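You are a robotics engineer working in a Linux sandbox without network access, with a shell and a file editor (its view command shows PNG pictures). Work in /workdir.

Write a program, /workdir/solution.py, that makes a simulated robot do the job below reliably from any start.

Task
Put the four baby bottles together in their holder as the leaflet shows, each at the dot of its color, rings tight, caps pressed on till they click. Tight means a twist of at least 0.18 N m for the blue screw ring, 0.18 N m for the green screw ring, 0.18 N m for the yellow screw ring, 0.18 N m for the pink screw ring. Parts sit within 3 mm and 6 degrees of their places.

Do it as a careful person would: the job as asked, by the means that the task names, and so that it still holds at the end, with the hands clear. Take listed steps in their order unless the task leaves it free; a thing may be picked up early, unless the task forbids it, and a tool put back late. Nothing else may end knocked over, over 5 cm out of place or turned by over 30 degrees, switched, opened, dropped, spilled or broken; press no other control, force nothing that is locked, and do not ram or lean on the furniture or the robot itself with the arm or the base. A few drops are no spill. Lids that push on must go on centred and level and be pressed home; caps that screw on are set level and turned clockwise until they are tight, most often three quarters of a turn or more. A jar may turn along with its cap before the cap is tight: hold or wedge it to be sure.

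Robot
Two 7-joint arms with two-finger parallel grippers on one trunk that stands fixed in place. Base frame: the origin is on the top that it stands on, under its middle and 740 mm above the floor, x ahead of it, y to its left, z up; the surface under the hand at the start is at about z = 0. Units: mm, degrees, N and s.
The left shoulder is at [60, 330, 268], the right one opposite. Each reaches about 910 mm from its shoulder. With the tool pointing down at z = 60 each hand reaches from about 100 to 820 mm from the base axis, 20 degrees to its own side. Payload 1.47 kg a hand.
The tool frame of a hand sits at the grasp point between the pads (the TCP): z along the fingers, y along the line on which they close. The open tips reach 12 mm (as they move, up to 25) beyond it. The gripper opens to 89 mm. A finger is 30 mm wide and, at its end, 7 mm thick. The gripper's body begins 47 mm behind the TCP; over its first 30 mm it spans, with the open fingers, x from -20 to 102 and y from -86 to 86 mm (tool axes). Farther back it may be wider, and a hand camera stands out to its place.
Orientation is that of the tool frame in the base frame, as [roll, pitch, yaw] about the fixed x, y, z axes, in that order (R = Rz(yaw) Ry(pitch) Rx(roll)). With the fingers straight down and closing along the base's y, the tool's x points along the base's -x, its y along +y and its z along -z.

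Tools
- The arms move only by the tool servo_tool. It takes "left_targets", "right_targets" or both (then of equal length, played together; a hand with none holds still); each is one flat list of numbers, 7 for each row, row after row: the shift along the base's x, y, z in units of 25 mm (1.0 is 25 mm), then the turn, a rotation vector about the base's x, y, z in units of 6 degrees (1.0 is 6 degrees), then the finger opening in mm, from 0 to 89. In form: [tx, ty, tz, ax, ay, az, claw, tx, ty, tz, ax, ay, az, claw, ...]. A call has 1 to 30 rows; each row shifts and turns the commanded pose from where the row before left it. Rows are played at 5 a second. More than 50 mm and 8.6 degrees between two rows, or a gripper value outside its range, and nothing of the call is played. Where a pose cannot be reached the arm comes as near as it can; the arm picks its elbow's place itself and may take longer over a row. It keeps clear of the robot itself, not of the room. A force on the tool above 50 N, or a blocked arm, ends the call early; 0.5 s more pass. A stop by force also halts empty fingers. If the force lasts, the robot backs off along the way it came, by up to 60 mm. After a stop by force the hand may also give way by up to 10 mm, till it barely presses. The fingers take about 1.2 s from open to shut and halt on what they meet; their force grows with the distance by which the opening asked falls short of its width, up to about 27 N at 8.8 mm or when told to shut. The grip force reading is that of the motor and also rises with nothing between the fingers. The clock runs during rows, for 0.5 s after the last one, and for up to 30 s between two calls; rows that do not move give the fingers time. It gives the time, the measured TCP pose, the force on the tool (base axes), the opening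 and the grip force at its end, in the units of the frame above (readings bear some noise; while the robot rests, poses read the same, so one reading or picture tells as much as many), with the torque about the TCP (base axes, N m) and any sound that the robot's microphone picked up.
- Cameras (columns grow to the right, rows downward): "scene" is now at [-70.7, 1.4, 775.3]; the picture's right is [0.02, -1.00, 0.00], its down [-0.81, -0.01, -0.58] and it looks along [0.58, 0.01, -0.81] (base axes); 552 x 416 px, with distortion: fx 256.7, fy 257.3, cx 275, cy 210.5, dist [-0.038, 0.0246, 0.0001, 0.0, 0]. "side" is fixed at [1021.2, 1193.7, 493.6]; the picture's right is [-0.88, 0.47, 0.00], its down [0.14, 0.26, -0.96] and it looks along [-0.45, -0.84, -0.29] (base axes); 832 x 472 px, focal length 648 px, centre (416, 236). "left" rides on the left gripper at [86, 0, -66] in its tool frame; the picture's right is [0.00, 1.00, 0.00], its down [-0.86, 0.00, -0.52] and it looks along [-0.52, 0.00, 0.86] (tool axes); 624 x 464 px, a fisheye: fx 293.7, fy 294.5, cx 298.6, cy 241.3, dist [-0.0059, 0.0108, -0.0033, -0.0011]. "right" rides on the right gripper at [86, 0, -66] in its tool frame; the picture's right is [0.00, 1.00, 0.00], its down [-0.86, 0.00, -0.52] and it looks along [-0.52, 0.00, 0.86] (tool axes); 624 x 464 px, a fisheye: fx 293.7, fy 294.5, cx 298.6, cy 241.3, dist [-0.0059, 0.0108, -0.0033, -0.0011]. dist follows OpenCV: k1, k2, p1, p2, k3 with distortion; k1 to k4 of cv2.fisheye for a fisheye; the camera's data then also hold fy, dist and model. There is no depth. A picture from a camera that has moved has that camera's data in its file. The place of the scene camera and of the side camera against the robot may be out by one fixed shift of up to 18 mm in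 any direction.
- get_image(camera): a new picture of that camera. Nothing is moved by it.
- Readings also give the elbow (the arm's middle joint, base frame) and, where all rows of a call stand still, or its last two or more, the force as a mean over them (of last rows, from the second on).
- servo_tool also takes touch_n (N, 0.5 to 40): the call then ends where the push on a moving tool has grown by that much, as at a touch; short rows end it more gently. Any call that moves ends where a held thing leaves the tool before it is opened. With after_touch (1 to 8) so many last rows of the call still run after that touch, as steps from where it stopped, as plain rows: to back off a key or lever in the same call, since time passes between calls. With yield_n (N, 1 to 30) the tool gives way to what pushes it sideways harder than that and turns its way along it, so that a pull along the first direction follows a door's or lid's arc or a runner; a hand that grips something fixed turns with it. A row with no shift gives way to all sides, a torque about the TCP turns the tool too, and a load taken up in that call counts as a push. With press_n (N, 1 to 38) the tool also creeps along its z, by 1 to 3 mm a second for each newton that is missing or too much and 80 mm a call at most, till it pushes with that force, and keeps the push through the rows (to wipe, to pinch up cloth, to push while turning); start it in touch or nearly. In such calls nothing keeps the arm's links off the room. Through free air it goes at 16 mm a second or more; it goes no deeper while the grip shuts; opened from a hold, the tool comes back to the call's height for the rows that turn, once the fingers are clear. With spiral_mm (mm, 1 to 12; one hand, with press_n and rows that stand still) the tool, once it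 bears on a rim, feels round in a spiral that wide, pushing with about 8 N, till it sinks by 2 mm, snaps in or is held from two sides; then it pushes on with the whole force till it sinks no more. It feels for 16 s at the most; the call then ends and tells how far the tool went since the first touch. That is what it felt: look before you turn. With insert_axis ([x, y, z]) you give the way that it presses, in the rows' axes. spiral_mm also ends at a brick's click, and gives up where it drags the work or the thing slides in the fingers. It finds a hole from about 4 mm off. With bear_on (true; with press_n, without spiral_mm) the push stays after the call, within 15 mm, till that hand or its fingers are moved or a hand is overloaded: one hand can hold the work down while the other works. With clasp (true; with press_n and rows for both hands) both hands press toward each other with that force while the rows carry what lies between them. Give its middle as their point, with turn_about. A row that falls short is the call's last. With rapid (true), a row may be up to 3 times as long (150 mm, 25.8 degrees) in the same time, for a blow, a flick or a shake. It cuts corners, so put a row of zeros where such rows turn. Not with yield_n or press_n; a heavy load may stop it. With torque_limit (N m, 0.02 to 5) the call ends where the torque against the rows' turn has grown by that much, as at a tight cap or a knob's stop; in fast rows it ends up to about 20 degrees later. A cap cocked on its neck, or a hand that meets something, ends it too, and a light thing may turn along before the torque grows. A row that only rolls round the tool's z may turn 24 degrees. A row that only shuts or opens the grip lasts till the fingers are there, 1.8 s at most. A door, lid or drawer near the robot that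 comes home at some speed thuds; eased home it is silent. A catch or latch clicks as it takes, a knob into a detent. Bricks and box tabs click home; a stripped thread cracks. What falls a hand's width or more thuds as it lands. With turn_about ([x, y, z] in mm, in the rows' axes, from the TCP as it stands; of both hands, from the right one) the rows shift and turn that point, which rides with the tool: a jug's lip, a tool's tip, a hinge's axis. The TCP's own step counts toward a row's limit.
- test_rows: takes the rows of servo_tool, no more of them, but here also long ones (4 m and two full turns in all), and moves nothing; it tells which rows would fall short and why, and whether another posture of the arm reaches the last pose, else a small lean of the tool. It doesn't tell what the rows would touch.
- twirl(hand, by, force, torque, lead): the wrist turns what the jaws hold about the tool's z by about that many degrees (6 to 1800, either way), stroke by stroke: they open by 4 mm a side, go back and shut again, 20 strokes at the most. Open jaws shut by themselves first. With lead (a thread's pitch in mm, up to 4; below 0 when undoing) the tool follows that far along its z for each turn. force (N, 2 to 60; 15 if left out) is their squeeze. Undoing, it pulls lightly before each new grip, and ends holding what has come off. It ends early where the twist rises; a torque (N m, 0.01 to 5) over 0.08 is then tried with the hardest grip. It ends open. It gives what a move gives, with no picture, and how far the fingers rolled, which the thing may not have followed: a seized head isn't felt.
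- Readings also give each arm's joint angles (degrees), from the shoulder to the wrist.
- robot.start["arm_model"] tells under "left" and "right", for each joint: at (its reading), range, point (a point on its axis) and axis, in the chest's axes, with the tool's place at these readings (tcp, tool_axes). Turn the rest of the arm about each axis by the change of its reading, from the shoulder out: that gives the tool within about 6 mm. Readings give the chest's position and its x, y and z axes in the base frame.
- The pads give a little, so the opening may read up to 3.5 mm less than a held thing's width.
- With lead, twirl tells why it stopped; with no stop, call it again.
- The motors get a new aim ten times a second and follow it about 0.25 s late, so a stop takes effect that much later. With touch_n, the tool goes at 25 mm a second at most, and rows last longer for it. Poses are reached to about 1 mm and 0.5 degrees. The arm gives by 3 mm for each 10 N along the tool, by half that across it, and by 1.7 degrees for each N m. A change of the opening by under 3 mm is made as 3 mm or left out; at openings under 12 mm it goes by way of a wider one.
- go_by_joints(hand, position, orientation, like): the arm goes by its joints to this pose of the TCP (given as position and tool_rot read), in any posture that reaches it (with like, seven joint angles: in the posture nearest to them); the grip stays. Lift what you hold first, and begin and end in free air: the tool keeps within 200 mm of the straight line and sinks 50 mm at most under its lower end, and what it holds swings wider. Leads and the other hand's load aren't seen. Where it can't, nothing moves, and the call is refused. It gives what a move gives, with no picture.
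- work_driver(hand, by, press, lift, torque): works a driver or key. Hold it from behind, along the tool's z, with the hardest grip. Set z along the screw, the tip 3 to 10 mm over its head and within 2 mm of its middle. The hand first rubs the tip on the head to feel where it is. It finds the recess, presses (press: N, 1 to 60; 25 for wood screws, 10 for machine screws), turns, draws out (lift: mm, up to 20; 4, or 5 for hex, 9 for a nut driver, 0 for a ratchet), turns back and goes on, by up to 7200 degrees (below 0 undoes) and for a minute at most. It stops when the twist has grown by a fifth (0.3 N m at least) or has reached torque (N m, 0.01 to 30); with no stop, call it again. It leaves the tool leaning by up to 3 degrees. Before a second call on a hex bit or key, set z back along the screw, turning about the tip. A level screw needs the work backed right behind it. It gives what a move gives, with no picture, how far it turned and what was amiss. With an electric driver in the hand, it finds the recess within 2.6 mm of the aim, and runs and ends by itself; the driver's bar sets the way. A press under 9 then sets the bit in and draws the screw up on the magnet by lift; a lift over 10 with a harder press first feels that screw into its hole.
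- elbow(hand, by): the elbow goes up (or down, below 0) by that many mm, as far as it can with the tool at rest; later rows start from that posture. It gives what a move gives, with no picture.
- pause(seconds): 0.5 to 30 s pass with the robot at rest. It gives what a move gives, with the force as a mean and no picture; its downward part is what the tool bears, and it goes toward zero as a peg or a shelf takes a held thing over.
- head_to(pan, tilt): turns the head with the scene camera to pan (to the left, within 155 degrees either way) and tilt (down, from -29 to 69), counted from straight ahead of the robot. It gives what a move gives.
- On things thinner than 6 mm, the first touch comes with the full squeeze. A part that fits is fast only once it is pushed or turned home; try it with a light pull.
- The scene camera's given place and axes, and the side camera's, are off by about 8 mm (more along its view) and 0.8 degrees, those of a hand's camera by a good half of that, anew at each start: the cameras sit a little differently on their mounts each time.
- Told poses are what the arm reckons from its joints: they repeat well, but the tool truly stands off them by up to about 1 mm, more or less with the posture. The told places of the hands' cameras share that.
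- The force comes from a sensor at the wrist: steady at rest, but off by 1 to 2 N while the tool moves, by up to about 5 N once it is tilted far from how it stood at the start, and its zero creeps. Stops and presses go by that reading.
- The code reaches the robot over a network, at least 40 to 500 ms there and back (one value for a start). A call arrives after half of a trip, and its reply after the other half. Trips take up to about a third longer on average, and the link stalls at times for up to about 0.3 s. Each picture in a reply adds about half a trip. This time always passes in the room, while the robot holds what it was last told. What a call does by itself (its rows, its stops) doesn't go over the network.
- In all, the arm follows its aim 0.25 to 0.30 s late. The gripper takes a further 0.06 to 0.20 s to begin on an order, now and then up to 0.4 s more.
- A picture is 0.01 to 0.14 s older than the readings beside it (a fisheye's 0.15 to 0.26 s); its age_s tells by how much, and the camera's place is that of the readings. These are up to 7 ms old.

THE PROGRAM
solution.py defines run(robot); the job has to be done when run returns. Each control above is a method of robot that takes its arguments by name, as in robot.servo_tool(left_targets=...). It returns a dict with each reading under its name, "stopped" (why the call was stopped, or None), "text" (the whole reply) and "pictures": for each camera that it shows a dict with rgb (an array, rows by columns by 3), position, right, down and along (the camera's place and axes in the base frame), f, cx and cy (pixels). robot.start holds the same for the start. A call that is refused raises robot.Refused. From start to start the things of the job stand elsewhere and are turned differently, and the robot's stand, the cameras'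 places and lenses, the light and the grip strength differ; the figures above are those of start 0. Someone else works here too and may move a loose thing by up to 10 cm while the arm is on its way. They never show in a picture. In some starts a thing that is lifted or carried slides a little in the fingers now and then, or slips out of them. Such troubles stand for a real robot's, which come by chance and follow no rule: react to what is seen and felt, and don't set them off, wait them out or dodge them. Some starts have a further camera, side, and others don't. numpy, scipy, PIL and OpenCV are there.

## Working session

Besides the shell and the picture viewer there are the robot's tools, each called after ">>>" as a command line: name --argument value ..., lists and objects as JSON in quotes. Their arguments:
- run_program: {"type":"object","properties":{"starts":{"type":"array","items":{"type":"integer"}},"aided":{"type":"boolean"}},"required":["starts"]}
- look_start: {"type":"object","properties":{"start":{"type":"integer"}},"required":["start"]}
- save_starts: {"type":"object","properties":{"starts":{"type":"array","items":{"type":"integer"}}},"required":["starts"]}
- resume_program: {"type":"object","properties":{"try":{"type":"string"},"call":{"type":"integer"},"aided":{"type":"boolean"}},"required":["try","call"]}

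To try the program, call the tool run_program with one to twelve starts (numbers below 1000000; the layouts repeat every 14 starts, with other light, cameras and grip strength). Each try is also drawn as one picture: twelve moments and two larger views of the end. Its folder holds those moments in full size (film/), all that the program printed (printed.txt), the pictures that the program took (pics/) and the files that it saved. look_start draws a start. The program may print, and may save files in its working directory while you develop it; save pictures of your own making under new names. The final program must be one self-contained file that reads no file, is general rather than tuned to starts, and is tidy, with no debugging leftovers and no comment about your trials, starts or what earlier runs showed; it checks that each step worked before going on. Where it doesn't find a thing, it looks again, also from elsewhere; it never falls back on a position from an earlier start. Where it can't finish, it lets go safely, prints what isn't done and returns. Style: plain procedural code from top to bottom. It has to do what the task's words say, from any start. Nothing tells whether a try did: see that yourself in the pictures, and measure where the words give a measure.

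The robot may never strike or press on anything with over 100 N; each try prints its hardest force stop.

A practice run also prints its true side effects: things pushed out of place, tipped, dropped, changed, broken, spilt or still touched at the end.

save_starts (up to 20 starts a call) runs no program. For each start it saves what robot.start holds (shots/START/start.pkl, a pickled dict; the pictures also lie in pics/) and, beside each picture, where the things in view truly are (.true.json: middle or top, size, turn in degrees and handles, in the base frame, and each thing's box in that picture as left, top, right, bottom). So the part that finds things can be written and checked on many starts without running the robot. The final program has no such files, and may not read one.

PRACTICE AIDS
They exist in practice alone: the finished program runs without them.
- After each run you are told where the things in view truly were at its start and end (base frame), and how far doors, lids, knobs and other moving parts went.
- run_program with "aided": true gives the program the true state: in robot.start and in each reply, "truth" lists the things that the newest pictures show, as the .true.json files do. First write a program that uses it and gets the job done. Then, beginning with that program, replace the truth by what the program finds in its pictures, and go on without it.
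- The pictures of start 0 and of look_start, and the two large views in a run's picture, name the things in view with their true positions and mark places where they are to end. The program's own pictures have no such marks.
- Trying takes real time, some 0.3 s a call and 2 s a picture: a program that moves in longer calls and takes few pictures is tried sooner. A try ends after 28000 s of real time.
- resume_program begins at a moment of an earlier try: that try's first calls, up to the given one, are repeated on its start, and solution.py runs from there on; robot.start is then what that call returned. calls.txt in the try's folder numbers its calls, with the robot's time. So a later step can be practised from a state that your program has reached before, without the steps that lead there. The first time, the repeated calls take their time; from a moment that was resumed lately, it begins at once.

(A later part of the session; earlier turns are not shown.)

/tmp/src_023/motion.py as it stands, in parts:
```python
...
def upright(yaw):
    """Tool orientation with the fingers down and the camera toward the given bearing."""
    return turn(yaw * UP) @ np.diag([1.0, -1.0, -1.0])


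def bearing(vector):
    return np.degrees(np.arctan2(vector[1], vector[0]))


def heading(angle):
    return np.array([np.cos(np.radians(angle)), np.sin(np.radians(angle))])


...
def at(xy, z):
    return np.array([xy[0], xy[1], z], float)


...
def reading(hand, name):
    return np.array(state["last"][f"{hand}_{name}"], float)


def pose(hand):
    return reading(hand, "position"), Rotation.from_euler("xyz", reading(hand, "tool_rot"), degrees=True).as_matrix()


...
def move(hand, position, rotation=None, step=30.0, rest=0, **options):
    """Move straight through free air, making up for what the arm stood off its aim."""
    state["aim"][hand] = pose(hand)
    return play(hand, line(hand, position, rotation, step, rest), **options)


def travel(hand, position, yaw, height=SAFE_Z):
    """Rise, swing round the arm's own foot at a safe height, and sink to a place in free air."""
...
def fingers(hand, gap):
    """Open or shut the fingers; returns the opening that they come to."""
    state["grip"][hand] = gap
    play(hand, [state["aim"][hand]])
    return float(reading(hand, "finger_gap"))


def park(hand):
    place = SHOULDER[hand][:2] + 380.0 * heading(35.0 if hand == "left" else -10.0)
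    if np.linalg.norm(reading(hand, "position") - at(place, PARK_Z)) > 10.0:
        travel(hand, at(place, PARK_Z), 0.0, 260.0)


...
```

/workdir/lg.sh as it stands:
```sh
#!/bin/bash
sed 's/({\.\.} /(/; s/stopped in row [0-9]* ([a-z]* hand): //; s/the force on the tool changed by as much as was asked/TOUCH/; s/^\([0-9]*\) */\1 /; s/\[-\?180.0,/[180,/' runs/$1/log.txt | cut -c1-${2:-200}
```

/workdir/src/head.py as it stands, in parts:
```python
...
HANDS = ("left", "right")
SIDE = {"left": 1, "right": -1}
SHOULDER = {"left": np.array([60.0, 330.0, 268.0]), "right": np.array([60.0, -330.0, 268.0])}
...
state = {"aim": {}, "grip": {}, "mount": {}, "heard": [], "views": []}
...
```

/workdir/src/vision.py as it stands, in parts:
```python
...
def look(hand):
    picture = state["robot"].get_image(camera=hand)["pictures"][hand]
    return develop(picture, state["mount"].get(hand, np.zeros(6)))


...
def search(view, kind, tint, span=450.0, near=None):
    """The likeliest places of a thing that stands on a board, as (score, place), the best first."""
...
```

```bash
cd /workdir && ./lg.sh 024_start104 200 | awk '$1>=108 && $1<=150'; echo ......; ./lg.sh 024_start104 200 | awk '$1>=345 && $1<=440'
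```

```text
108 .sink [377.6,-146.9,80.5] [179.8,0.1,5.6] F [-0.5,-0.3,0.0] Mz 0.01 g 54.10 27.20 TOUCH 
108 <set_on ([377.8,-147.1,80.5] 5.82 -0.70 [378.6,-147.1,10.0])
109 .fingers [377.6,-146.9,80.5] [179.8,0.1,5.6] F [-0.1,-0.2,-0.6] Mz 0.00 g 66.70 0.10  
112 look 17 right [349.7,-149.6,199.5]
112 <fit (bottle [378.7,-146.6,10.0] 3.00) ([379.3,-146.6,10.0] 1.24)
112 <seated (bottle green) [379.3,-146.6,10.0]
112 >mount (bottle yellow 0.00)
112 >hover (right bottle yellow [366.4,-381.5,10.0] 0.00)
116 look 18 right [345.7,-381.2,175.1]
116 <fit_height (bottle [367.5,-387.4,10.0] (0.00 10.00)) ([367.5,-387.4,10.0] 1.44)
118 look 19 right [368.2,-387.4,140.7]
118 <fit (bottle [367.5,-387.4,10.0] 3.00) ([366.9,-387.6,10.0] 1.57)
118 <hover [366.9,-387.6,10.0]
118 >pick (right bottle [366.9,-387.6,10.0])
122 .sink [366.8,-387.6,79.2] [179.7,-0.1,0.0] F [-0.1,-0.1,-0.6] Mz 0.01 g 71.90 0.00  
124 .fingers [367.0,-387.6,79.4] [179.8,0.1,-0.1] F [0.0,-0.1,-0.2] Mz 0.01 g 54.10 27.00  
126 >set_on (right bottle yellow)
130 look 20 right [339.8,-65.1,199.8] [0.0,-0.0,69.4]
130 <fit_held (right bottle) ([0.0,0.0,69.3] 0.30 1.09 1.05)
130 <fit (well [370.6,-62.3,10.0] 3.00) ([370.6,-62.3,10.0] 1.83)
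135 .sink [370.1,-62.5,96.6] [-179.9,0.0,6.0] F [-0.2,-0.7,-0.8] Mz 0.00 g 53.50 26.60 TOUCH 
135 !set_on the bottle met something on its way down
135 !mount the bottle met something on its way down
137 >mount (bottle yellow 0.00)
137 >set_on (right bottle yellow)
139 look 21 right [341.3,-65.4,199.9] [0.0,-0.0,69.4]
139 <fit_held (right bottle) ([-0.6,-0.3,69.2] -0.22 1.05 0.99)
139 <fit (well [370.8,-62.2,10.0] 3.00) ([370.6,-62.2,10.0] 1.84)
145 .sink [370.0,-61.9,82.9] [-179.9,-0.2,6.0] F [-0.2,-0.4,-0.8] Mz 0.00 g 53.50 26.80  
146 .sink [371.1,-61.8,79.5] [179.9,0.1,5.9] F [-0.4,-0.3,0.0] Mz 0.00 g 53.50 26.60 TOUCH 
146 <set_on ([370.6,-62.2,79.5] 5.71 -0.80 [370.6,-62.2,10.0])
147 .fingers [371.1,-61.9,79.4] [179.9,0.1,6.0] F [-0.3,-0.3,-0.5] Mz 0.00 g 66.70 0.00  
......
348 >hover (left nipple blue [549.8,123.3,10.0] 0.00)
353 look 43 left [529.9,122.1,104.9]
353 <fit_height (nipple [546.4,125.8,10.0] (0.00 10.00)) ([546.4,125.8,10.0] 1.48)
356 look 44 left [546.4,126.2,81.9]
356 <fit (nipple [546.4,125.8,10.0] 3.00) ([546.2,125.4,10.0] 1.41)
356 <hover [546.2,125.4,10.0]
356 >pick (left nipple [546.2,125.4,10.0])
359 .sink [546.0,124.9,39.0] [179.9,0.1,2.5] F [-0.1,0.4,-0.2] Mz -0.01 g 44.60 0.10  
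360 .fingers [546.0,125.3,39.2] [-179.6,0.0,2.5] F [-0.1,0.5,0.3] Mz -0.01 g 18.20 5.40  
363 !pick the nipple slipped out
363 !mount the nipple slipped out
364 .fingers [546.1,124.8,200.0] [-179.9,-0.1,2.4] F [0.0,0.6,0.0] Mz -0.02 g 43.60 0.00  heard: thud
365 >mount (nipple blue 0.00)
365 >hover (left nipple blue [549.8,123.3,10.0] 0.00)
367 look 45 left [529.2,122.5,104.4]
367 <fit_height (nipple [546.6,124.1,10.0] (0.00 10.00)) ([546.6,124.1,10.0] 1.57)
370 look 46 left [547.4,124.5,81.4]
370 <fit (nipple [546.6,124.1,10.0] 3.00) ([546.2,124.1,10.0] 1.40)
370 <hover [546.2,124.1,10.0]
370 >pick (left nipple [546.2,124.1,10.0])
373 .sink [546.4,123.9,39.3] [-179.8,0.4,2.5] F [0.3,0.4,-0.5] Mz -0.01 g 43.60 0.00  
374 .fingers [546.4,123.8,39.6] [-179.9,0.4,2.5] F [0.3,0.5,0.0] Mz 0.00 g 19.10 3.00  
377 >set_on (left nipple blue)
381 look 47 left [360.5,-234.4,199.7] [0.1,-0.0,29.6]
381 <fit_held (left nipple) ([0.6,-0.3,30.1] 0.19 0.58 0.56)
381 <fit (tube [389.0,-231.1,40.0] 3.00) ([389.6,-230.9,40.0] 1.61)
385 .sink [389.7,-230.3,150.3] [179.9,0.0,6.0] F [0.2,0.4,-0.3] Mz -0.01 g 19.10 3.50  
386 .sink [389.3,-231.5,147.5] [179.9,0.0,5.5] F [-0.1,0.3,0.1] Mz -0.01 g 19.10 3.80  
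386 <set_on ([389.5,-230.9,147.5] 5.73 -0.40 [389.6,-230.9,40.0])
388 .fingers [389.3,-231.5,147.5] [179.9,0.0,5.5] F [-0.1,0.3,-0.4] Mz -0.02 g 34.00 0.10  
390 look 48 left [359.1,-234.2,200.2]
390 <fit (nipple [388.9,-231.4,113.0] 3.00) ([388.7,-231.2,113.0] 1.54)
390 <seated (nipple blue) [388.7,-231.2,113.0]
390 >mount (nipple green 0.00)
390 >hover (left nipple green [549.2,208.7,10.0] 0.00)
396 look 49 left [529.3,208.6,104.8]
396 <fit_height (nipple [546.7,209.9,10.0] (0.00 10.00)) ([546.7,209.9,10.0] 1.57)
398 look 50 left [546.6,209.8,81.4]
398 <fit (nipple [546.7,209.9,10.0] 3.00) ([546.3,209.3,10.0] 1.36)
398 <hover [546.3,209.3,10.0]
398 >pick (left nipple [546.3,209.3,10.0])
401 .sink [546.8,208.0,39.3] [-179.8,0.2,1.0] F [0.0,0.4,-0.3] Mz -0.01 g 44.60 0.00  
403 .fingers [546.9,208.1,39.5] [-179.8,0.2,1.0] F [0.1,0.5,-0.1] Mz -0.01 g 18.50 4.10  
405 !pick the nipple slipped out
405 !mount the nipple slipped out
406 .fingers [547.2,207.8,198.6] [-179.9,-0.1,1.0] F [0.2,0.5,-0.4] Mz -0.02 g 43.60 0.10  heard: thud
407 >mount (nipple green 0.00)
407 >hover (left nipple green [549.2,208.7,10.0] 0.00)
410 look 51 left [529.0,208.4,104.3]
410 <fit_height (nipple [546.8,207.6,10.0] (0.00 10.00)) ([546.8,207.6,10.0] 1.54)
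413 look 52 left [547.0,207.9,81.6]
413 <fit (nipple [546.8,207.6,10.0] 3.00) ([546.0,207.8,10.0] 1.44)
413 <hover [546.0,207.8,10.0]
413 >pick (left nipple [546.0,207.8,10.0])
416 .sink [546.5,207.9,38.0] [-179.9,-0.1,1.0] F [0.2,0.3,-0.4] Mz -0.01 g 43.60 0.10  
417 .fingers [546.6,207.9,38.2] [-179.9,-0.1,1.5] F [0.5,0.3,-0.2] Mz -0.01 g 19.10 3.40  
420 >set_on (left nipple green)
423 look 53 left [350.9,-150.3,200.7] [-0.7,0.0,28.2]
423 <fit_held (left nipple) ([-0.6,0.2,33.9] 15.52 0.65 0.52)
423 <fit (tube [380.6,-146.5,40.0] 3.00) ([381.6,-146.9,40.0] 1.61)
428 .sink [382.0,-146.4,149.8] [179.9,-0.1,5.8] F [0.1,1.0,-0.1] Mz -0.01 g 19.10 3.50  
429 .sink [382.6,-147.6,146.3] [-179.6,0.3,5.8] F [0.1,0.5,1.1] Mz -0.02 g 19.10 3.50  
429 <set_on ([382.3,-146.9,146.3] 5.80 -0.40 [381.6,-146.9,40.0])
430 .fingers [382.5,-147.2,145.3] [-179.5,0.3,5.8] F [0.0,0.4,-0.2] Mz -0.01 g 32.70 0.10  
433 look 54 left [350.4,-149.7,199.3]
433 <fit (nipple [380.7,-146.6,113.0] 3.00) ([381.3,-146.8,113.0] 1.50)
433 <seated (nipple green) [381.3,-146.8,113.0]
433 >mount (nipple yellow 0.00)
433 >hover (left nipple yellow [549.0,293.5,10.0] 0.00)
439 look 55 left [528.9,293.1,104.8]
439 <fit_height (nipple [546.8,293.5,10.0] (0.00 10.00)) ([546.8,293.5,10.0] 1.55)
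```

```bash
cd /workdir && for r in 024_start102 024_start104 024_start99; do grep -h -E 'push_tube [0-9]|heard' runs/$r/log.txt | sed 's/.*\(push_tube.*\|F .*\)/\1/' | cut -c1-60 | tr '\n' ';'; echo; done; ls shots/5 shots/5/pics; python3 - <<'E'
import pickle,numpy as np
s=pickle.load(open('shots/5/start.pkl','rb'))
for k,v in s['arm_model']['right'].items(): print(k,v)
print({k:v for k,v in s.items() if k not in('pictures','arm_model','text','truth')})
E
cat runs/017_start5/printed.txt | cut -c1-260 | head -40
```

```text
push_tube 3.80;push_tube 4.10;push_tube 3.60;push_tube 4.40;F [0.7,-0.9,22.2] Mz -0.03 g 0.00 16.20  heard: snap;F [0.0,0.1,22.2] Mz -0.01 g 0.00 16.30  heard: snap;F [0.4,-0.7,39.9] Mz -0.02 g 0.00 16.20  heard: snap;F [-1.8,-0.2,41.0] Mz -0.01 g 0.00 15.50  heard: snap;
push_tube 3.50;push_tube 3.90;push_tube 3.60;push_tube 3.60;F [0.0,0.6,0.0] Mz -0.02 g 43.60 0.00  heard: thud;F [0.2,0.5,-0.4] Mz -0.02 g 43.60 0.10  heard: thud;F [0.2,-1.0,21.0] Mz -0.04 g 0.00 22.20  heard: snap;F [0.8,0.1,22.3] Mz -0.03 g 0.00 22.00  heard: snap;F [0.4,0.6,23.6] Mz -0.03 g 0.00 21.90  heard: snap;F [-1.5,1.9,23.6] Mz -0.02 g 0.00 21.90  heard: snap;
push_tube 3.80;push_tube 3.50;push_tube 3.30;push_tube 3.70;F [1.6,-1.0,19.8] Mz 0.01 g 0.00 22.00  heard: snap;F [1.0,-0.9,20.1] Mz 0.00 g 0.00 22.00  heard: snap;F [0.0,0.1,20.2] Mz 0.01 g 0.00 21.50  heard: snap;F [0.8,-0.2,18.5] Mz 0.01 g 0.00 21.90  heard: snap;
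shots/5:
pics
start.pkl

shots/5/pics:
000_left.json
000_left.png
000_left.true.json
000_right.json
000_right.png
000_right.true.json
000_scene.json
000_scene.png
000_scene.true.json
000_side.json
000_side.png
000_side.true.json
at [-79.79, -15.29, -7.99, 121.82, -2.22, 73.31, 93.11]
range [[-175.0, 175.0], [-116.0, 118.0], [-175.0, 175.0], [-3.0, 181.0], [-175.0, 175.0], [-95.0, 178.0], [-175.0, 175.0]]
point [[60.0, -330.0, 0.0], [60.0, -330.0, 0.0], [46.3, -254.0, 282.7], [48.0, -304.6, 296.4], [64.2, -654.6, 272.4], [64.2, -654.6, 272.4], [68.3, -730.5, 175.4]]
axis [[0.0, 0.0, 1.0], [0.9842, 0.1773, 0.0], [-0.0468, 0.2595, 0.9646], [0.9984, 0.0436, 0.0367], [0.0523, -0.9566, -0.2867], [0.9985, 0.0547, -0.0004], [-0.0004, -0.0005, -1.0]]
slides [False, False, False, False, False, False, False]
tcp [68.2, -730.6, 25.6]
tool_axes [[-1.0, -0.0004, 0.0004], [-0.0004, 1.0, -0.0005], [-0.0004, -0.0005, -1.0]]
{'stopped': None, 'time_s': 0.0, 'left_position': [456.0, -78.5, 288.3], 'left_tool_rot': [-180.0, 0.0, 180.0], 'left_ft_force': [-0.1, 0.1, -0.1], 'left_moment': [-0.01, -0.01, 0.0], 'left_finger_gap': 88.9, 'left_grasp_force': 0.1, 'left_joint angles': [42.5, 18.4, 4.2, 83.5, -1.3, 78.2, -133.3], 'left_elbow': [161.9, 231.1, 530.1], 'right_position': [68.0, -730.6, 293.9], 'right_tool_rot': [-180.0, 0.0, 180.0], 'right_ft_force': [0.0, -0.1, 0.1], 'right_moment': [0.01, 0.0, 0.0], 'right_finger_gap': 88.9, 'right_grasp_force': 0.0, 'right_joint angles': [-79.8, -15.3, -8.0, 121.8, -2.2, 73.3, 93.1], 'right_elbow': [47.9, -305.0, 563.9], 'chest position': [0.2, -0.0, 268.1], 'chest axes': [[1.0, -0.0002, 0.0], [0.0002, 1.0, 0.0], [0.0, 0.0, 1.0]], 'head pan, tilt': [-18.2, 64.5]}
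```

View /workdir/runs/017_start5/film.png

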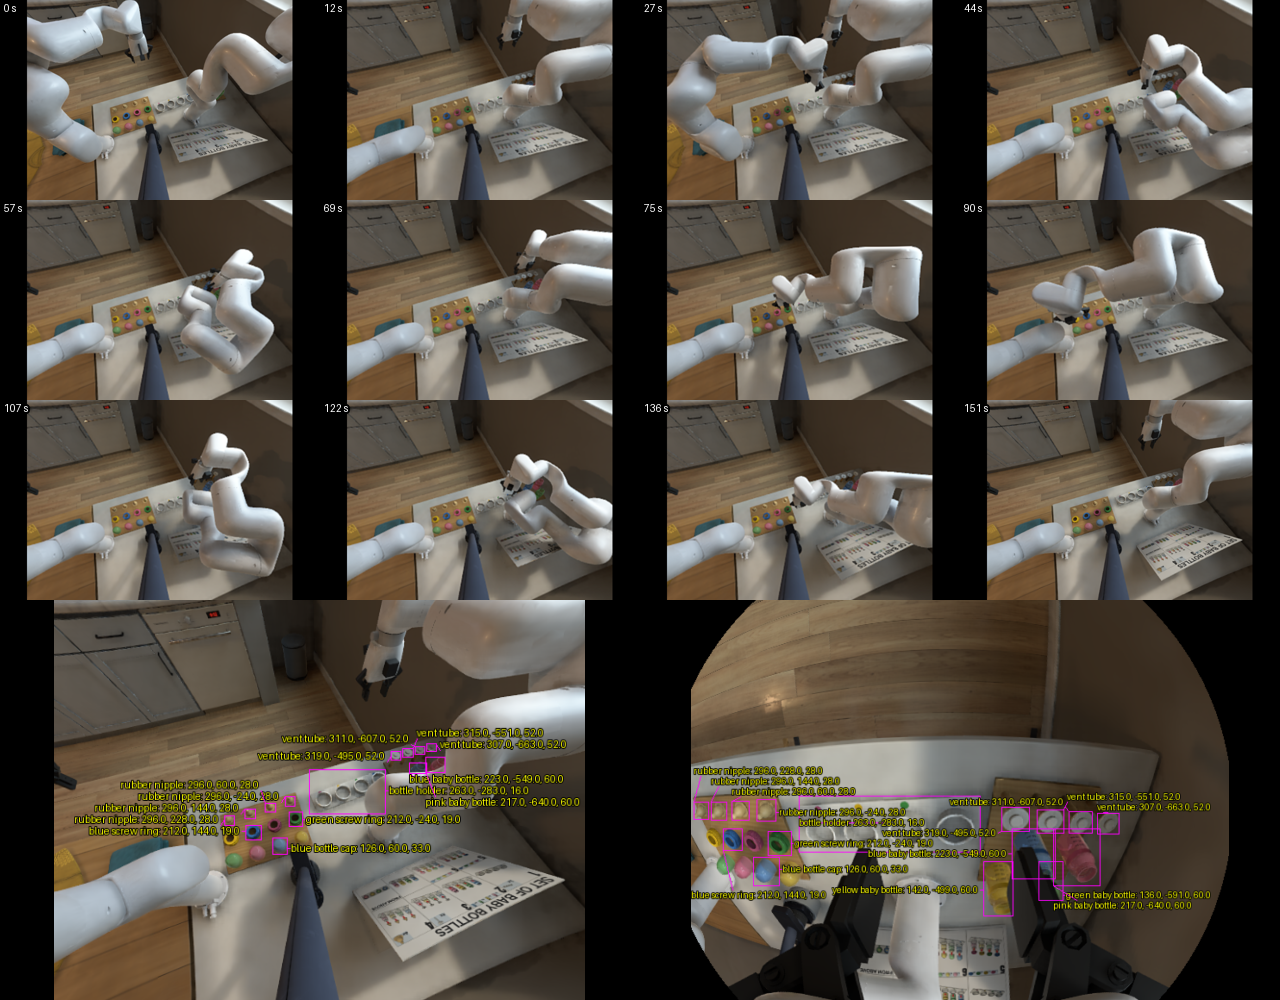

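```bash
cd /workdir && cat > kin.py <<'E'
import pickle,numpy as np
from scipy.spatial.transform import Rotation as R
from scipy.optimize import least_squares
np.set_printoptions(precision=0,suppress=True,linewidth=200)
S=pickle.load(open('shots/5/start.pkl','rb')); AM=S['arm_model']
def fk(hand,q):
    m=AM[hand]; T=np.eye(4); pts=[]
    for a,p,ax,x in zip(m['at'],m['point'],m['axis'],q):
        p=np.array(p); pts.append((T@[*p,1])[:3]+[0,0,268]); r=R.from_rotvec(np.radians(x-a)*np.array(ax)/np.linalg.norm(ax)).as_matrix()
        M=np.eye(4); M[:3,:3]=r; M[:3,3]=p-r@p; T=T@M
    return (T@[*m['tcp'],1])[:3]+[0,0,268], T[:3,:3]@np.array(m['tool_axes']).T, np.array(pts)
def up(y): return R.from_euler('z',y,degrees=True).as_matrix()@np.diag([1.,-1,-1])
def ik(hand,p,yaw,q0,fix):
    def res(q):
        a,b,_=fk(hand,q); return np.r_[a-p,200*R.from_matrix(b@up(yaw).T).as_rotvec(),q[fix[0]]-fix[1]]
    r=least_squares(res,q0); return r.x,np.abs(r.fun).max()
if __name__=='__main__':
  for r,z in ((145,80),(145,135),(145,200),(121,42),(190,80),(250,135),(350,200),(350,300),(500,34),(500,200)):
    p=np.array([60+r,-330,z])
    q,e=ik('right',p,0,np.array([0,-30,0,30,0,60,0.]),(4,0)); print(r,z,'normal ',q,round(e,1),'elbow',fk('right',q)[2][3]-[60,-330,0])
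    for j5 in (160,130):
        q,e=ik('right',p,60,np.array([10,-10,-10,50,j5,-60,90.]),(4,j5)); print('      flipped',q,round(e,1),'elbow',fk('right',q)[2][3]-[60,-330,0])
E
python3 kin.py
```

```text
145 80 normal  [ -0. -80.   0. 190.   0.  70.  -0.] 0.0 elbow [-279.    0.  371.]
      flipped [ 44. -23. -32. 164. 160. -37. 149.] 0.0 elbow [-33. -70. 555.]
      flipped [-97.  49. 124. 170. 130. -55. 193.] 0.0 elbow [  20. -205.  483.]
145 135 normal  [ -0. -81.   0. 181.   0.  80.  -0.] 0.0 elbow [-282.    0.  364.]
      flipped [ 44. -33. -29. 160. 160. -52. 152.] 0.0 elbow [ -70. -104.  538.]
      flipped [ 98. -76. -52. 168. 130. -84. 209.] 0.0 elbow [  79. -269.  369.]
145 200 normal  [ -0. -78.   0. 170.   0.  88.  -0.] 0.0 elbow [-276.    0.  380.]
      flipped [-130.   42.  152.  153.  160.  -66.  157.] 0.0 elbow [ -84. -140.  517.]
      flipped [ 113.  -87.  -40.  162.  139. -101.  221.] 8.8 elbow [ 143. -255.  324.]
121 42 normal  [  -0. -125.    0.  203.    0.  102.   -0.] 1.9 elbow [-271.    0.  145.]
      flipped [ 42. -18. -30. 170. 160. -27. 151.] 0.0 elbow [-17. -51. 561.]
      flipped [ 79. -37. -54. 176. 130. -40. 194.] 0.0 elbow [  13. -158.  520.]
190 80 normal  [ -0. -51.   0. 182.   0.  49.  -0.] 0.0 elbow [-196.    0.  492.]
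      flipped [ 59. -15. -50. 155. 160. -36. 146.] 0.0 elbow [ 12. -59. 560.]
      flipped [-92.  40. 113. 160. 130. -51. 185.] 0.0 elbow [  43. -175.  505.]
250 135 normal  [ -0. -39.   0. 167.   0.  53.  -0.] 0.0 elbow [-145.    0.  528.]
      flipped [ 76. -16. -66. 140. 160. -48. 145.] 0.0 elbow [ 32. -71. 555.]
      flipped [-83.  48. 110. 145. 130. -66. 181.] 0.0 elbow [  75. -197.  478.]
350 200 normal  [ -0. -21.   0. 143.   0.  58.  -0.] 0.0 elbow [-58.  -0. 560.]
      flipped [-61.  18.  73. 113. 160. -62. 141.] 0.0 elbow [ 97. -69. 541.]
      flipped [-65.  50. 100. 118. 130. -79. 172.] 0.0 elbow [ 138. -177.  464.]
350 300 normal  [ -0. -25.   0. 129.   0.  76.  -0.] 0.0 elbow [-77.   0. 556.]
      flipped [-69.  20.  87. 101. 160. -79. 141.] 0.0 elbow [ 85. -76. 543.]
      flipped [-61.  55. 112. 106. 130. -98. 175.] 0.0 elbow [ 153. -176.  453.]
500 34 normal  [ -0.  23.   0. 122.  -0.  35.  -0.] 0.0 elbow [164.  -0. 517.]
      flipped [-12.  50.  21.  79. 160. -55. 134.] 0.0 elbow [255. -34. 418.]
      flipped [-28.  59.  53.  82. 130. -63. 154.] 0.0 elbow [257. -90. 389.]
500 200 normal  [  0.   7.  -0. 113.   0.  60.  -0.] 0.0 elbow [ 89.  -0. 552.]
      flipped [-195.  -42.  210.   67.  160.  -76.  133.] 0.0 elbow [227. -36. 457.]
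      flipped [-31.  55.  70.  71. 130. -86. 151.] 0.0 elbow [239. -88. 423.]
```

```bash
cd /workdir && cat > /tmp/x1.py <<'E'

np.set_printoptions(precision=0, suppress=True, linewidth=250)
def show(hand, tag):
    print(tag, reading(hand,'position'), reading(hand,'tool_rot'), 'q', reading(hand,'joint angles'), 'el', reading(hand,'elbow'), 'F', reading(hand,'ft_force'), state['last']['stopped'], f"t{state['last']['time_s']:.0f}")
    odd=[x for x in state['last']['text'].split('\n') if not x.startswith(('left','right','chest','head','time_s','stopped','hardest','stops')) and x.strip()]
    if odd: print('   ',' '.join(odd)[:300])
def test(hand, tag, poses):
    rows=[]; before,facing=state['aim'][hand]
    for p,r in poses:
        rows+= [*(p-before)/25, *np.degrees(Rotation.from_matrix(r@facing.T).as_rotvec())/6, state['grip'][hand]]; before,facing=p,r
    print('TEST',tag,state['robot'].test_rows(**{hand+'_targets':[float(x) for x in rows]})['text'][:500])
def flip(hand,p,yaw,s):
    b=bearing(p-SHOULDER[hand])
    try:
        state['last']=state['robot'].go_by_joints(hand=hand,position=[float(x) for x in p],orientation=[180.,0.,float(yaw)],like=[float(b),10.,0.,115.,s*160.,-65.,s*130.])
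    except Exception as e: print('refused',e)
    state['aim'][hand]=pose(hand); show(hand,'flip')
def run(robot):
    state.update(robot=robot, last=robot.start, held=None)
    for hand in HANDS: state["grip"][hand], state["aim"][hand] = 60., pose(hand)
    park('left')
    h='right'; foot=SHOULDER[h]
    P=lambda r,b,z: at(foot[:2]+r*heading(b),z)
    travel(h,P(380,-20,260),-20.); show(h,'pre')
    flip(h,P(380,-20,260),-20+50,1)
    robot.get_image(camera='scene')
    for r,z in ((300,240),(220,220),(180,200),(145,200)):
        move(h,P(r,-20,z),upright(30),rest=1); show(h,f'r{r}')
    robot.get_image(camera='scene'); look(h)
    test(h,'yaw+',[(P(145,-20,200),upright(30+a)) for a in range(10,140,10)])
    test(h,'yaw-',[(P(145,-20,200),upright(30-a)) for a in range(10,140,10)])
    test(h,'down',[(P(145,-20,z),upright(30)) for z in range(180,30,-20)])
    test(h,'in',[(P(r,-20,200),upright(30)) for r in range(135,80,-10)])
    move(h,P(145,-20,135),upright(30),rest=1); show(h,'z135')
    test(h,'yaw+',[(P(145,-20,135),upright(30+a)) for a in range(10,140,10)])
    test(h,'yaw-',[(P(145,-20,135),upright(30-a)) for a in range(10,140,10)])
    for y in (10,-10,-30,-50,0,30,60,80,30):
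        move(h,P(145,-20,135),upright(y),rest=1); show(h,f'yaw{y}')
    move(h,P(145,-20,80),upright(30),rest=1,touch_n=6); show(h,'z80')
    robot.get_image(camera='scene')
    move(h,P(145,-20,200),upright(30),rest=1); show(h,'z200')
    for r,b in ((142,15),(183,41),(247,56),(400,70),(500,72)):
        move(h,P(r,b,200),upright(b+50),rest=1); show(h,f'r{r} b{b}')
    move(h,P(400,70,260),upright(120),rest=1)
    move(h,P(380,20,260),upright(70),rest=1); move(h,P(380,-20,320),upright(30),rest=1); show(h,'high')
    h='left'; foot=SHOULDER[h]
    travel(h,P(380,-20,260),-20.); show(h,'pre')
    flip(h,P(380,-20,260),-20+50,1)
    for r,b,z in ((250,-40,220),(180,-50,200),(140,-57,160),(121,-57,115),(121,-57,95)):
        move(h,P(r,b,z),upright(b+40),rest=1,touch_n=8); show(h,f'r{r}')
    robot.get_image(camera='scene'); look(h)
    test(h,'down',[(P(121,-57,z),upright(-17)) for z in range(85,20,-15)])
    test(h,'yaw+',[(P(121,-57,42),upright(-17+a)) for a in range(0,100,10)])
    test(h,'yaw-',[(P(121,-57,42),upright(-17-a)) for a in range(0,100,10)])
E
cat src/head.py src/motion.py src/vision.py /tmp/x1.py > solution.py
```

```text
(no output)
```

>>> run_program --starts '[5]'

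```text
start 5: the program ran to its end; ended at 96 s after 49 calls; force stops 0; side effects: none; picture: runs/025_start5/film.png
truly, at the start (base frame, mm): bottle holder middle [198.0, -252.0, 16.0], turned 90.0 degrees; blue baby bottle middle [223.0, -549.0, 60.0], turned 86.0 degrees; vent tube middle [307.0, -663.0, 52.0], turned 86.0 degrees; rubber nipple middle [296.0, -24.0, 28.0], turned 90.0 degrees; green baby bottle middle [136.0, -591.0, 60.0], turned 86.0 degrees; vent tube middle [311.0, -607.0, 52.0], turned 86.0 degrees; rubber nipple middle [296.0, 60.0, 28.0], turned 90.0 degrees; yellow baby bottle middle [142.0, -499.0, 60.0], turned 86.0 degrees; vent tube middle [315.0, -551.0, 52.0], turned 86.0 degrees; rubber nipple middle [296.0, 144.0, 28.0], turned 90.0 degrees; pink baby bottle middle [217.0, -640.0, 60.0], turned 86.0 degrees; vent tube middle [319.0, -495.0, 52.0], turned 86.0 degrees; rubber nipple middle [296.0, 228.0, 28.0], turned 90.0 degrees; blue screw ring middle [212.0, 144.0, 19.0], turned 90.0 degrees; blue bottle cap middle [126.0, 60.0, 33.0], turned 90.0 degrees; green screw ring middle [212.0, -24.0, 19.0], turned 90.0 degrees
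truly, at the end (base frame, mm): bottle holder middle [198.0, -252.0, 16.0], turned 90.0 degrees; blue baby bottle middle [223.0, -549.0, 60.0], turned 86.0 degrees; vent tube middle [307.0, -663.0, 52.0], turned 86.0 degrees; rubber nipple middle [296.0, -24.0, 28.0], turned 90.0 degrees; green baby bottle middle [136.0, -591.0, 60.0], turned 86.0 degrees; vent tube middle [311.0, -607.0, 52.0], turned 86.0 degrees; rubber nipple middle [296.0, 60.0, 28.0], turned 90.0 degrees; yellow baby bottle middle [142.0, -499.0, 60.0], turned 86.0 degrees; vent tube middle [315.0, -551.0, 52.0], turned 86.0 degrees; rubber nipple middle [296.0, 144.0, 28.0], turned 90.0 degrees; pink baby bottle middle [217.0, -640.0, 60.0], turned 86.0 degrees; vent tube middle [319.0, -495.0, 52.0], turned 86.0 degrees; rubber nipple middle [296.0, 228.0, 28.0], turned 90.0 degrees; blue screw ring middle [212.0, 144.0, 19.0], turned 90.0 degrees; blue bottle cap middle [126.0, 60.0, 33.0], turned 90.0 degrees; green screw ring middle [212.0, -24.0, 19.0], turned 90.0 degrees
.] el [   2. -394.  553.] F [ 0. -0.  0.] None t48
z200 [ 196. -380.  200.] [-180.   -0.   30.] q [-161.   38.  158.  153.  165.  -64.  158.] el [ -69. -396.  528.] F [ 0. -1.  0.] None t50
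r142 b15 [ 198. -293.  200.] [-180.    0.   65.] q [-134.   37.  162.  153.  168.  -63.  152.] el [ -22. -438.  533.] F [ 0. -0.  0.] None t52
r183 b41 [ 199. -209.  200.] [180.  -0.  91.] q [-103.   28.  155.  146.  167.  -61.  151.] el [  60. -430.  548.] F [ 0. -0.  0.] None t54
r247 b56 [ 198. -126.  200.] [180.  -0. 106.] q [-80.  16. 143. 135. 169. -58. 144.] el [  98. -363.  561.] F [ 0. -0.  0.] None t56
r400 b70 [198.  46. 200.] [180.   0. 120.] q [ 23.  29.  65. 102. 151. -68. 157.] el [ 190. -223.  513.] F [ 0. -0.  0.] None t58
r500 b72 [215. 145. 201.] [-180.    0.  122.] q [ 45.  49.  56.  69. 141. -82. 155.] el [ 199. -130.  439.] F [ 0. -0.  0.] None t60
high [ 417. -460.  320.] [180.   0.  30.] q [-54.  13.  42.  89. 171. -81. 139.] el [ 150. -394.  544.] F [-0. -0.  0.] None t68
pre [416. 200. 259.] [-180.   -0.  -20.] q [ 19. -19.   1. 131.   0.  68.  -0.] el [ 17. 343. 562.] F [0. 0. 0.] None t72
flip [416. 200. 260.] [180.   0.  30.] q [-47. -36.  54. 129.  30.  76.  24.] el [ -9. 193. 523.] F [-0.  0.  0.] None t74
r250 [252. 170. 220.] [-180.   -0.    0.] q [-14. -63.  40. 153.  35.  84.   4.] el [-168.  240.  436.] F [-0.  0.  0.] None t82
r180 [176. 192. 200.] [-180.    0.  -10.] q [  2. -81.  34. 164.  33.  94.   0.] el [-223.  309.  359.] F [0. 0. 0.] None t86
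r140 [136. 212. 160.] [-180.   -0.  -17.] q [ 24. -90.  28. 176.  28.  94.  10.] el [-217.  429.  314.] F [-0.  0.  0.] None t90
r121 [127. 227. 119.] [180.   0. -17.] q [ 103. -116.  -47.  181.  -46.  115.   87.] el [159. 594. 173.] F [-0.  0. -0.] None t93
r121 [127. 227. 118.] [180.   0. -17.] q [ 102. -116.  -47.  181.  -46.  115.   86.] el [157. 594. 172.] F [ 0.  0. -0.] None t94
TEST down left hand would fall short: row 1, 2, 3, 4, 5 (row 1: joint 2, 4 at its end (1 is at the shoulder); short by 8.0 mm and 0.0 degrees; another posture of the arm reaches the last pose)
TEST yaw+ left hand would fall short: row 1, 2, 3, 4, 5, 6, 7, 8, 9, 10 (row 1: joint 2, 4 at its end (1 is at the shoulder); short by 52.0 mm and 0.0 degrees; another posture of the arm reaches the last pose)
TEST yaw- left hand would fall short: row 1, 2, 3, 4, 5, 6, 7, 8, 9, 10 (row 1: joint 2, 4 at its end (1 is at the shoulder); short by 52.0 mm and 0.0 degrees; another posture of the arm reaches the last pose)
```

```bash
cd /workdir && ls runs | tail -1; cat runs/025*/printed.txt | cut -c1-520
```

```text
025_start5
pre [ 417. -460.  260.] [-180.    0.  -20.] q [-35. -19.  13. 130.   4.  68.  -4.] el [  28. -294.  562.] F [-0. -0.  0.] None t13
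flip [ 417. -460.  260.] [-180.    0.   30.] q [-42.  12.  26.  98. 175. -71. 135.] el [ 155. -384.  545.] F [ 0. -0.  0.] None t18
r300 [ 342. -433.  240.] [180.  -0.  30.] q [-123.   12.  112.  120.  167.  -66.  145.] el [  77. -393.  558.] F [ 0. -0.  0.] None t20
r220 [ 266. -405.  221.] [180.  -0.  30.] q [-137.   31.  136.  138.  157.  -66.  163.] el [   0. -436.  540.] F [ 0. -0.  0.] None t22
r180 [ 230. -391.  200.] [180.   0.  30.] q [-142.   36.  144.  148.  157.  -65.  167.] el [ -30. -440.  530.] F [0. 0. 0.] None t23
r145 [ 196. -380.  200.] [180.   0.  30.] q [-162.   38.  158.  153.  165.  -64.  157.] el [ -69. -393.  529.] F [ 0. -0.  0.] None t25
TEST yaw+ right hand would fall short: row 4, 5, 6, 7, 8, 9, 10, 11, 12, 13 (row 4: the arm would meet the robot's body; short by 0.0 mm and 5.0 degrees; no clear posture reaches the last pose from here; it does with the tool turned by [5.0, 14.0, 0.0] degrees about the base axes)
TEST yaw- right hand would fall short: row 4, 5, 6, 7, 8, 9, 10, 11, 12, 13 (row 4: joint 1, 7 at its end (1 is at the shoulder); short by 2.0 mm and 11.0 degrees; another posture of the arm reaches the last pose)
TEST down every row is in reach
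TEST in right hand would fall short: row 1, 2, 3, 4, 5, 6 (row 1: the arm would meet the robot's body; short by 8.0 mm and 0.0 degrees; no clear posture reaches the last pose from here)
z135 [ 196. -380.  136.] [-180.   -0.   30.] q [-162.   32.  154.  160.  164.  -51.  156.] el [ -41. -386.  542.] F [ 0. -0.  1.] None t28
TEST yaw+ right hand would fall short: row 11, 12, 13 (row 11: the arm would meet the robot's body; short by 0.0 mm and 12.0 degrees; no clear posture reaches the last pose from here; it does with the tool turned by [-13.0, 27.0, 0.0] degrees about the base axes)
TEST yaw- right hand would fall short: row 4, 5, 6, 7, 8, 9, 10, 11, 12, 13 (row 4: joint 1, 7 at its end (1 is at the shoulder); short by 1.0 mm and 10.0 degrees; another posture of the arm reaches the last pose)
yaw10 [ 197. -380.  135.] [-180.    0.   10.] q [-164.   30.  156.  159.  164.  -50.  175.] el [ -38. -380.  545.] F [-0. -0.  0.] None t31
yaw-10 [ 197. -380.  135.] [-179.    0.    1.] q [-173.   28.  161.  159.  169.  -49.  176.] el [ -32. -358.  550.] F [ 0. -0.  0.] None t32
yaw-30 [ 197. -381.  134.] [-179.    0.   -0.] q [-174.   28.  161.  158.  169.  -49.  176.] el [ -31. -356.  550.] F [ 0. -0.  1.] None t33
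yaw-50 [ 198. -383.  134.] [-179.    0.   -2.] q [-174.   28.  160.  158.  170.  -49.  176.] el [ -30. -357.  550.] F [ 0. -0.  0.] None t34
yaw0 [ 197. -380.  135.] [-179.    0.    0.] q [-174.   28.  161.  159.  169.  -49.  176.] el [ -32. -357.  550.] F [ 0. -0.  0.] None t36
yaw30 [ 196. -379.  135.] [179.  -0.  30.] q [-163.   32.  156.  160.  163.  -50.  158.] el [ -44. -384.  542.] F [ 0. -0.  0.] None t38
yaw60 [ 196. -380.  135.] [-180.   -0.   60.] q [-152.   35.  149.  160.  158.  -52.  135.] el [ -42. -415.  534.] F [ 0. -0.  0.] None t40
yaw80 [ 196. -379.  135.] [-180.   -0.   80.] q [-156.   33.  151.  160.  160.  -52.  112.] el [ -41. -404.  538.] F [ 0. -0.  0.] None t42
yaw30 [ 196. -379.  134.] [-180.    0.   30.] q [-162.   31.  155.  160.  163.  -50.  158.] el [ -38. -386.  543.] F [ 0. -0.  0.] None t44
z80 [ 196. -380.   81.] [-180.   -0.   30.] q [-152.   24.  145.  164.  158.  -38.  163.] el [   2. -394.  553.] F [ 0. -0.  0.] None t48
z200 [ 196. -380.  200.] [-180.   -0.   30.] q [-161.   38.  158.  153.  165.  -64.  158.] el [ -69. -396.  528.] F [ 0. -1.  0.] None t50
r142 b15 [ 198. -293.  200.] [-180.    0.   65.] q [-134.   37.  162.  153.  168.  -63.  152.] el [ -22. -438.  533.] F [ 0. -0.  0.] None t52
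r183 b41 [ 199. -209.  200.] [180.  -0.  91.] q [-103.   28.  155.  146.  167.  -61.  151.] el [  60. -430.  548.] F [ 0. -0.  0.] None t54
r247 b56 [ 198. -126.  200.] [180.  -0. 106.] q [-80.  16. 143. 135. 169. -58. 144.] el [  98. -363.  561.] F [ 0. -0.  0.] None t56
r400 b70 [198.  46. 200.] [180.   0. 120.] q [ 23.  29.  65. 102. 151. -68. 157.] el [ 190. -223.  513.] F [ 0. -0.  0.] None t58
r500 b72 [215. 145. 201.] [-180.    0.  122.] q [ 45.  49.  56.  69. 141. -82. 155.] el [ 199. -130.  439.] F [ 0. -0.  0.] None t60
high [ 417. -460.  320.] [180.   0.  30.] q [-54.  13.  42.  89. 171. -81. 139.] el [ 150. -394.  544.] F [-0. -0.  0.] None t68
pre [416. 200. 259.] [-180.   -0.  -20.] q [ 19. -19.   1. 131.   0.  68.  -0.] el [ 17. 343. 562.] F [0. 0. 0.] None t72
flip [416. 200. 260.] [180.   0.  30.] q [-47. -36.  54. 129.  30.  76.  24.] el [ -9. 193. 523.] F [-0.  0.  0.] None t74
r250 [252. 170. 220.] [-180.   -0.    0.] q [-14. -63.  40. 153.  35.  84.   4.] el [-168.  240.  436.] F [-0.  0.  0.] None t82
r180 [176. 192. 200.] [-180.    0.  -10.] q [  2. -81.  34. 164.  33.  94.   0.] el [-223.  309.  359.] F [0. 0. 0.] None t86
r140 [136. 212. 160.] [-180.   -0.  -17.] q [ 24. -90.  28. 176.  28.  94.  10.] el [-217.  429.  314.] F [-0.  0.  0.] None t90
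r121 [127. 227. 119.] [180.   0. -17.] q [ 103. -116.  -47.  181.  -46.  115.   87.] el [159. 594. 173.] F [-0.  0. -0.] None t93
r121 [127. 227. 118.] [180.   0. -17.] q [ 102. -116.  -47.  181.  -46.  115.   86.] el [157. 594. 172.] F [ 0.  0. -0.] None t94
TEST down left hand would fall short: row 1, 2, 3, 4, 5 (row 1: joint 2, 4 at its end (1 is at the shoulder); short by 8.0 mm and 0.0 degrees; another posture of the arm reaches the last pose)
TEST yaw+ left hand would fall short: row 1, 2, 3, 4, 5, 6, 7, 8, 9, 10 (row 1: joint 2, 4 at its end (1 is at the shoulder); short by 52.0 mm and 0.0 degrees; another posture of the arm reaches the last pose)
TEST yaw- left hand would fall short: row 1, 2, 3, 4, 5, 6, 7, 8, 9, 10 (row 1: joint 2, 4 at its end (1 is at the shoulder); short by 52.0 mm and 0.0 degrees; another posture of the arm reaches the last pose)
```

```bash
cd /workdir && python3 - <<'E'
from kin import *
for r,z in ((260,280),(280,280),(300,280)):
    p=np.array([60+r,-330,z])
    print(r,z,ik('right',p,-50,np.array([0,-30,0,130,0,60,0.]),(4,0)))
    for j5 in (-168,-160): print('   ',ik('right',p,-50,np.array([-60,-20,55,130,j5,-60,-140.]),(4,j5)))
E
cat > /tmp/x2.py <<'E'

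np.set_printoptions(precision=0, suppress=True, linewidth=250)
import re
LOG=open('log.txt','w')
def P_(*a): print(*a,file=LOG,flush=True)
def show(hand, tag):
    P_(tag, reading(hand,'position'), reading(hand,'tool_rot'), 'q', reading(hand,'joint angles'), 'el', reading(hand,'elbow'), state['last']['stopped'] or '', f"t{state['last']['time_s']:.0f}")
def test(hand, poses, gap=None):
    rows=[]; before,facing=state['aim'][hand]
    for p,r in poses:
        rows+= [*(p-before)/25, *np.degrees(Rotation.from_matrix(r@facing.T).as_rotvec())/6, gap or state['grip'][hand]]; before,facing=p,r
    t=state['robot'].test_rows(**{hand+'_targets':[float(x) for x in rows]})['text']
    m=re.search(r'\(row (\d+): ([^;(]*)',t)
    return (int(m[1])-1, m[2][-12:]) if m else (len(poses),'')
def flip(hand,b,back=False):
    s=SIDE[hand]; p=at(SHOULDER[hand][:2]+280*heading(b),280)
    like=[-s*b,-42,0,144,0,80,50] if back else [-s*b-60,-20,50,120,-165,-72,-142]
    try: state['last']=state['robot'].go_by_joints(hand=hand,position=[float(x) for x in p],orientation=[180.,0.,float(b+s*50)],like=[float(x) for x in like])
    except Exception as e: P_('refused',e)
    state['aim'][hand]=pose(hand); show(hand,'flip')
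def run(robot):
    state.update(robot=robot, last=robot.start, held=None)
    for hand in HANDS: state["grip"][hand], state["aim"][hand] = 66., pose(hand)
    for h,b,rr in (('right',15,142),('left',-57,121)):
        take=HANDS[1-HANDS.index(h)]; park(take)
        foot=SHOULDER[h]; s=SIDE[h]
        P=lambda r,z: at(foot[:2]+r*heading(b),z)
        travel(h,P(280,280),b+s*50); show(h,'pre')
        flip(h,b)
        move(h,P(190,200),upright(b+s*40),rest=1); show(h,'in')
        for gap in (66,20):
          fingers(h,gap)
          for z in (240,215,200,180,160,140,115,85,42):
            out=[]
            for y in (15,30,45,60,80,100,125):
                n,why=test(h,[(P(190,z),upright(b+s*y))]+[(P(r,z),upright(b+s*y)) for r in range(175,95,-5)])
                out.append(f"{y}:{185-5*n if n else 'X'}{why[-5:] if 'body' not in why else ''}")
            P_(gap,'z',z,*out)
        flip(h,b,True)
E
cat src/head.py src/motion.py src/vision.py /tmp/x2.py > solution.py
```

```text
260 280 (array([ -0., -44.,   0., 145.,   0.,  79.,  50.]), np.float64(1.0440831346181589e-10))
    (array([ -51.,  -18.,   40.,  122., -168.,  -72., -146.]), np.float64(4.005981272795054e-10))
    (array([ -70.,  -25.,   51.,  123., -160.,  -75., -158.]), np.float64(4.858975444221869e-10))
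280 280 (array([ -0., -40.,   0., 143.,  -0.,  77.,  50.]), np.float64(2.9331080776040346e-10))
    (array([ -60.,  -15.,   49.,  118., -168.,  -72., -146.]), np.float64(3.410605131648481e-13))
    (array([ -76.,  -23.,   58.,  119., -160.,  -74., -156.]), np.float64(2.0457946448004805e-10))
300 280 (array([ -0., -35.,   0., 140.,   0.,  76.,  50.]), np.float64(3.5993252822663635e-10))
    (array([ -72.,  -13.,   62.,  114., -168.,  -72., -145.]), np.float64(1.9353546412563874e-13))
    (array([ -85.,  -21.,   67.,  115., -160.,  -74., -155.]), np.float64(2.0954719351168684e-10))
```

>>> run_program --starts '[5]'

```text
start 5: the program ran to its end; ended at 122 s after 266 calls; force stops 0; side effects: none; picture: runs/026_start5/film.png
truly, at the start (base frame, mm): bottle holder middle [198.0, -252.0, 16.0], turned 90.0 degrees; blue baby bottle middle [223.0, -549.0, 60.0], turned 86.0 degrees; vent tube middle [307.0, -663.0, 52.0], turned 86.0 degrees; rubber nipple middle [296.0, -24.0, 28.0], turned 90.0 degrees; green baby bottle middle [136.0, -591.0, 60.0], turned 86.0 degrees; vent tube middle [311.0, -607.0, 52.0], turned 86.0 degrees; rubber nipple middle [296.0, 60.0, 28.0], turned 90.0 degrees; yellow baby bottle middle [142.0, -499.0, 60.0], turned 86.0 degrees; vent tube middle [315.0, -551.0, 52.0], turned 86.0 degrees; rubber nipple middle [296.0, 144.0, 28.0], turned 90.0 degrees; pink baby bottle middle [217.0, -640.0, 60.0], turned 86.0 degrees; vent tube middle [319.0, -495.0, 52.0], turned 86.0 degrees; rubber nipple middle [296.0, 228.0, 28.0], turned 90.0 degrees; blue screw ring middle [212.0, 144.0, 19.0], turned 90.0 degrees; blue bottle cap middle [126.0, 60.0, 33.0], turned 90.0 degrees; green screw ring middle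 [212.0, -24.0, 19.0], turned 90.0 degrees
truly, at the end (base frame, mm): bottle holder middle [198.0, -252.0, 16.0], turned 90.0 degrees; blue baby bottle middle [223.0, -549.0, 60.0], turned 86.0 degrees; vent tube middle [307.0, -663.0, 52.0], turned 86.0 degrees; rubber nipple middle [296.0, -24.0, 28.0], turned 90.0 degrees; green baby bottle middle [136.0, -591.0, 60.0], turned 86.0 degrees; vent tube middle [311.0, -607.0, 52.0], turned 86.0 degrees; rubber nipple middle [296.0, 60.0, 28.0], turned 90.0 degrees; yellow baby bottle middle [142.0, -499.0, 60.0], turned 86.0 degrees; vent tube middle [315.0, -551.0, 52.0], turned 86.0 degrees; rubber nipple middle [296.0, 144.0, 28.0], turned 90.0 degrees; pink baby bottle middle [217.0, -640.0, 60.0], turned 86.0 degrees; vent tube middle [319.0, -495.0, 52.0], turned 86.0 degrees; rubber nipple middle [296.0, 228.0, 28.0], turned 90.0 degrees; blue screw ring middle [212.0, 144.0, 19.0], turned 90.0 degrees; blue bottle cap middle [126.0, 60.0, 33.0], turned 90.0 degrees; green screw ring middle [212.0, -24.0, 19.0], turned 90.0 degrees
```

```bash
cd /workdir && cat runs/026*/log.txt | cut -c1-200
```

```text
pre [ 330. -257.  280.] [180.  -0. -35.] q [-17. -44.  24. 142.  16.  80.  32.] el [ -97. -260.  511.]  t12
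flip [ 331. -257.  280.] [-180.   -0.  -35.] q [ -42.  -15.   47.  118. -169.  -72. -144.] el [  56. -275.  561.]  t18
in [ 243. -281.  200.] [180.   0. -25.] q [ -32.  -30.   32.  146. -162.  -62. -167.] el [ -17. -249.  544.]  t20
66 z 240 15:105 end  30:100 45:105 60:125 80:135 100:155 125:150
66 z 215 15:115 30:115 45:120 60:130 80:145 100:165 125:160
66 z 200 15:120 30:120 45:125 60:130 80:145 100:165 125:160
66 z 180 15:125 30:125 45:125 60:125 80:130 100:155 125:155
66 z 160 15:125 30:125 45:125 60:130 80:150 100:145 125:120
66 z 140 15:125 30:120 45:125 60:135 80:145 100:140 125:135
66 z 115 15:125 30:130 45:120 60:135 80:150 100:145 125:130
66 z 85 15:130 30:125 45:130 60:135 80:150 100:150 125:125
66 z 42 15:130 30:125 45:130 60:145 80:160 100:160 125:135
20 z 240 15:105 end  30:100 45:100 60:115 80:125 100:145 125:145
20 z 215 15:115 30:115 45:120 60:120 80:125 100:145 125:145
20 z 200 15:120 30:120 45:125 60:120 80:125 100:140 125:145
20 z 180 15:125 30:125 45:125 60:125 80:125 100:130 125:140
20 z 160 15:125 30:125 45:125 60:125 80:130 100:130 125:140
20 z 140 15:125 30:120 45:125 60:120 80:130 100:130 125:135
20 z 115 15:125 30:130 45:115 60:130 80:135 100:135 125:130
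20 z 85 15:130 30:125 45:115 60:130 80:135 100:135 125:125
20 z 42 15:130 30:125 45:130 60:140 80:155 100:145 125:135
flip [ 330. -257.  280.] [-180.   -0.  -35.] q [ 13. -40.   1. 143.   1.  77.  49.] el [ -84. -362.  526.]  t64
pre [212.  96. 280.] [-180.   -0.   -7.] q [ 27. -44.  22. 142.  15.  80.  34.] el [-100.  388.  512.]  t71
flip [212.  95. 280.] [180.  -0.  -7.] q [   0.  -15.   47.  118. -169.  -72. -144.] el [ 20. 292. 561.]  t77
in [164. 171. 200.] [-180.    0.  -17.] q [   9.  -30.   33.  145. -162.  -62. -168.] el [-52. 319. 544.]  t79
66 z 240 15:110 end  30:100 45:105 60:125 80:135 100:155 125:155
66 z 215 15:115 30:115 45:120 60:130 80:140 100:165 125:160
66 z 200 15:120 30:120 45:125 60:130 80:140 100:165 125:160
66 z 180 15:125 30:125 45:125 60:125 80:130 100:155 125:155
66 z 160 15:125 30:125 45:125 60:130 80:140 100:140 125:140
66 z 140 15:125 30:120 45:125 60:130 80:150 100:140 125:135
66 z 115 15:125 30:130 45:115 60:130 80:150 100:140 125:130
66 z 85 15:125 30:120 45:115 60:135 80:150 100:145 125:125
66 z 42 15:120 30:120 45:130 60:140 80:150 100:145 125:125
20 z 240 15:110 end  30:100 45:100 60:115 80:125 100:145 125:145
20 z 215 15:115 30:115 45:120 60:120 80:125 100:145 125:145
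20 z 200 15:120 30:120 45:125 60:120 80:125 100:140 125:145
20 z 180 15:125 30:125 45:125 60:125 80:125 100:130 125:140
20 z 160 15:125 30:125 45:125 60:125 80:130 100:130 125:140
20 z 140 15:125 30:120 45:125 60:120 80:130 100:130 125:135
20 z 115 15:125 30:130 45:115 60:120 80:130 100:125 125:130
20 z 85 15:125 30:120 45:115 60:120 80:125 100:125 125:120
20 z 42 15:120 30:120 45:130 60:135 80:140 100:135 125:125
flip [212.  95. 280.] [-180.   -0.   -7.] q [ 54. -40.   2. 142.   1.  77.  49.] el [-27. 448. 527.]  t122
```

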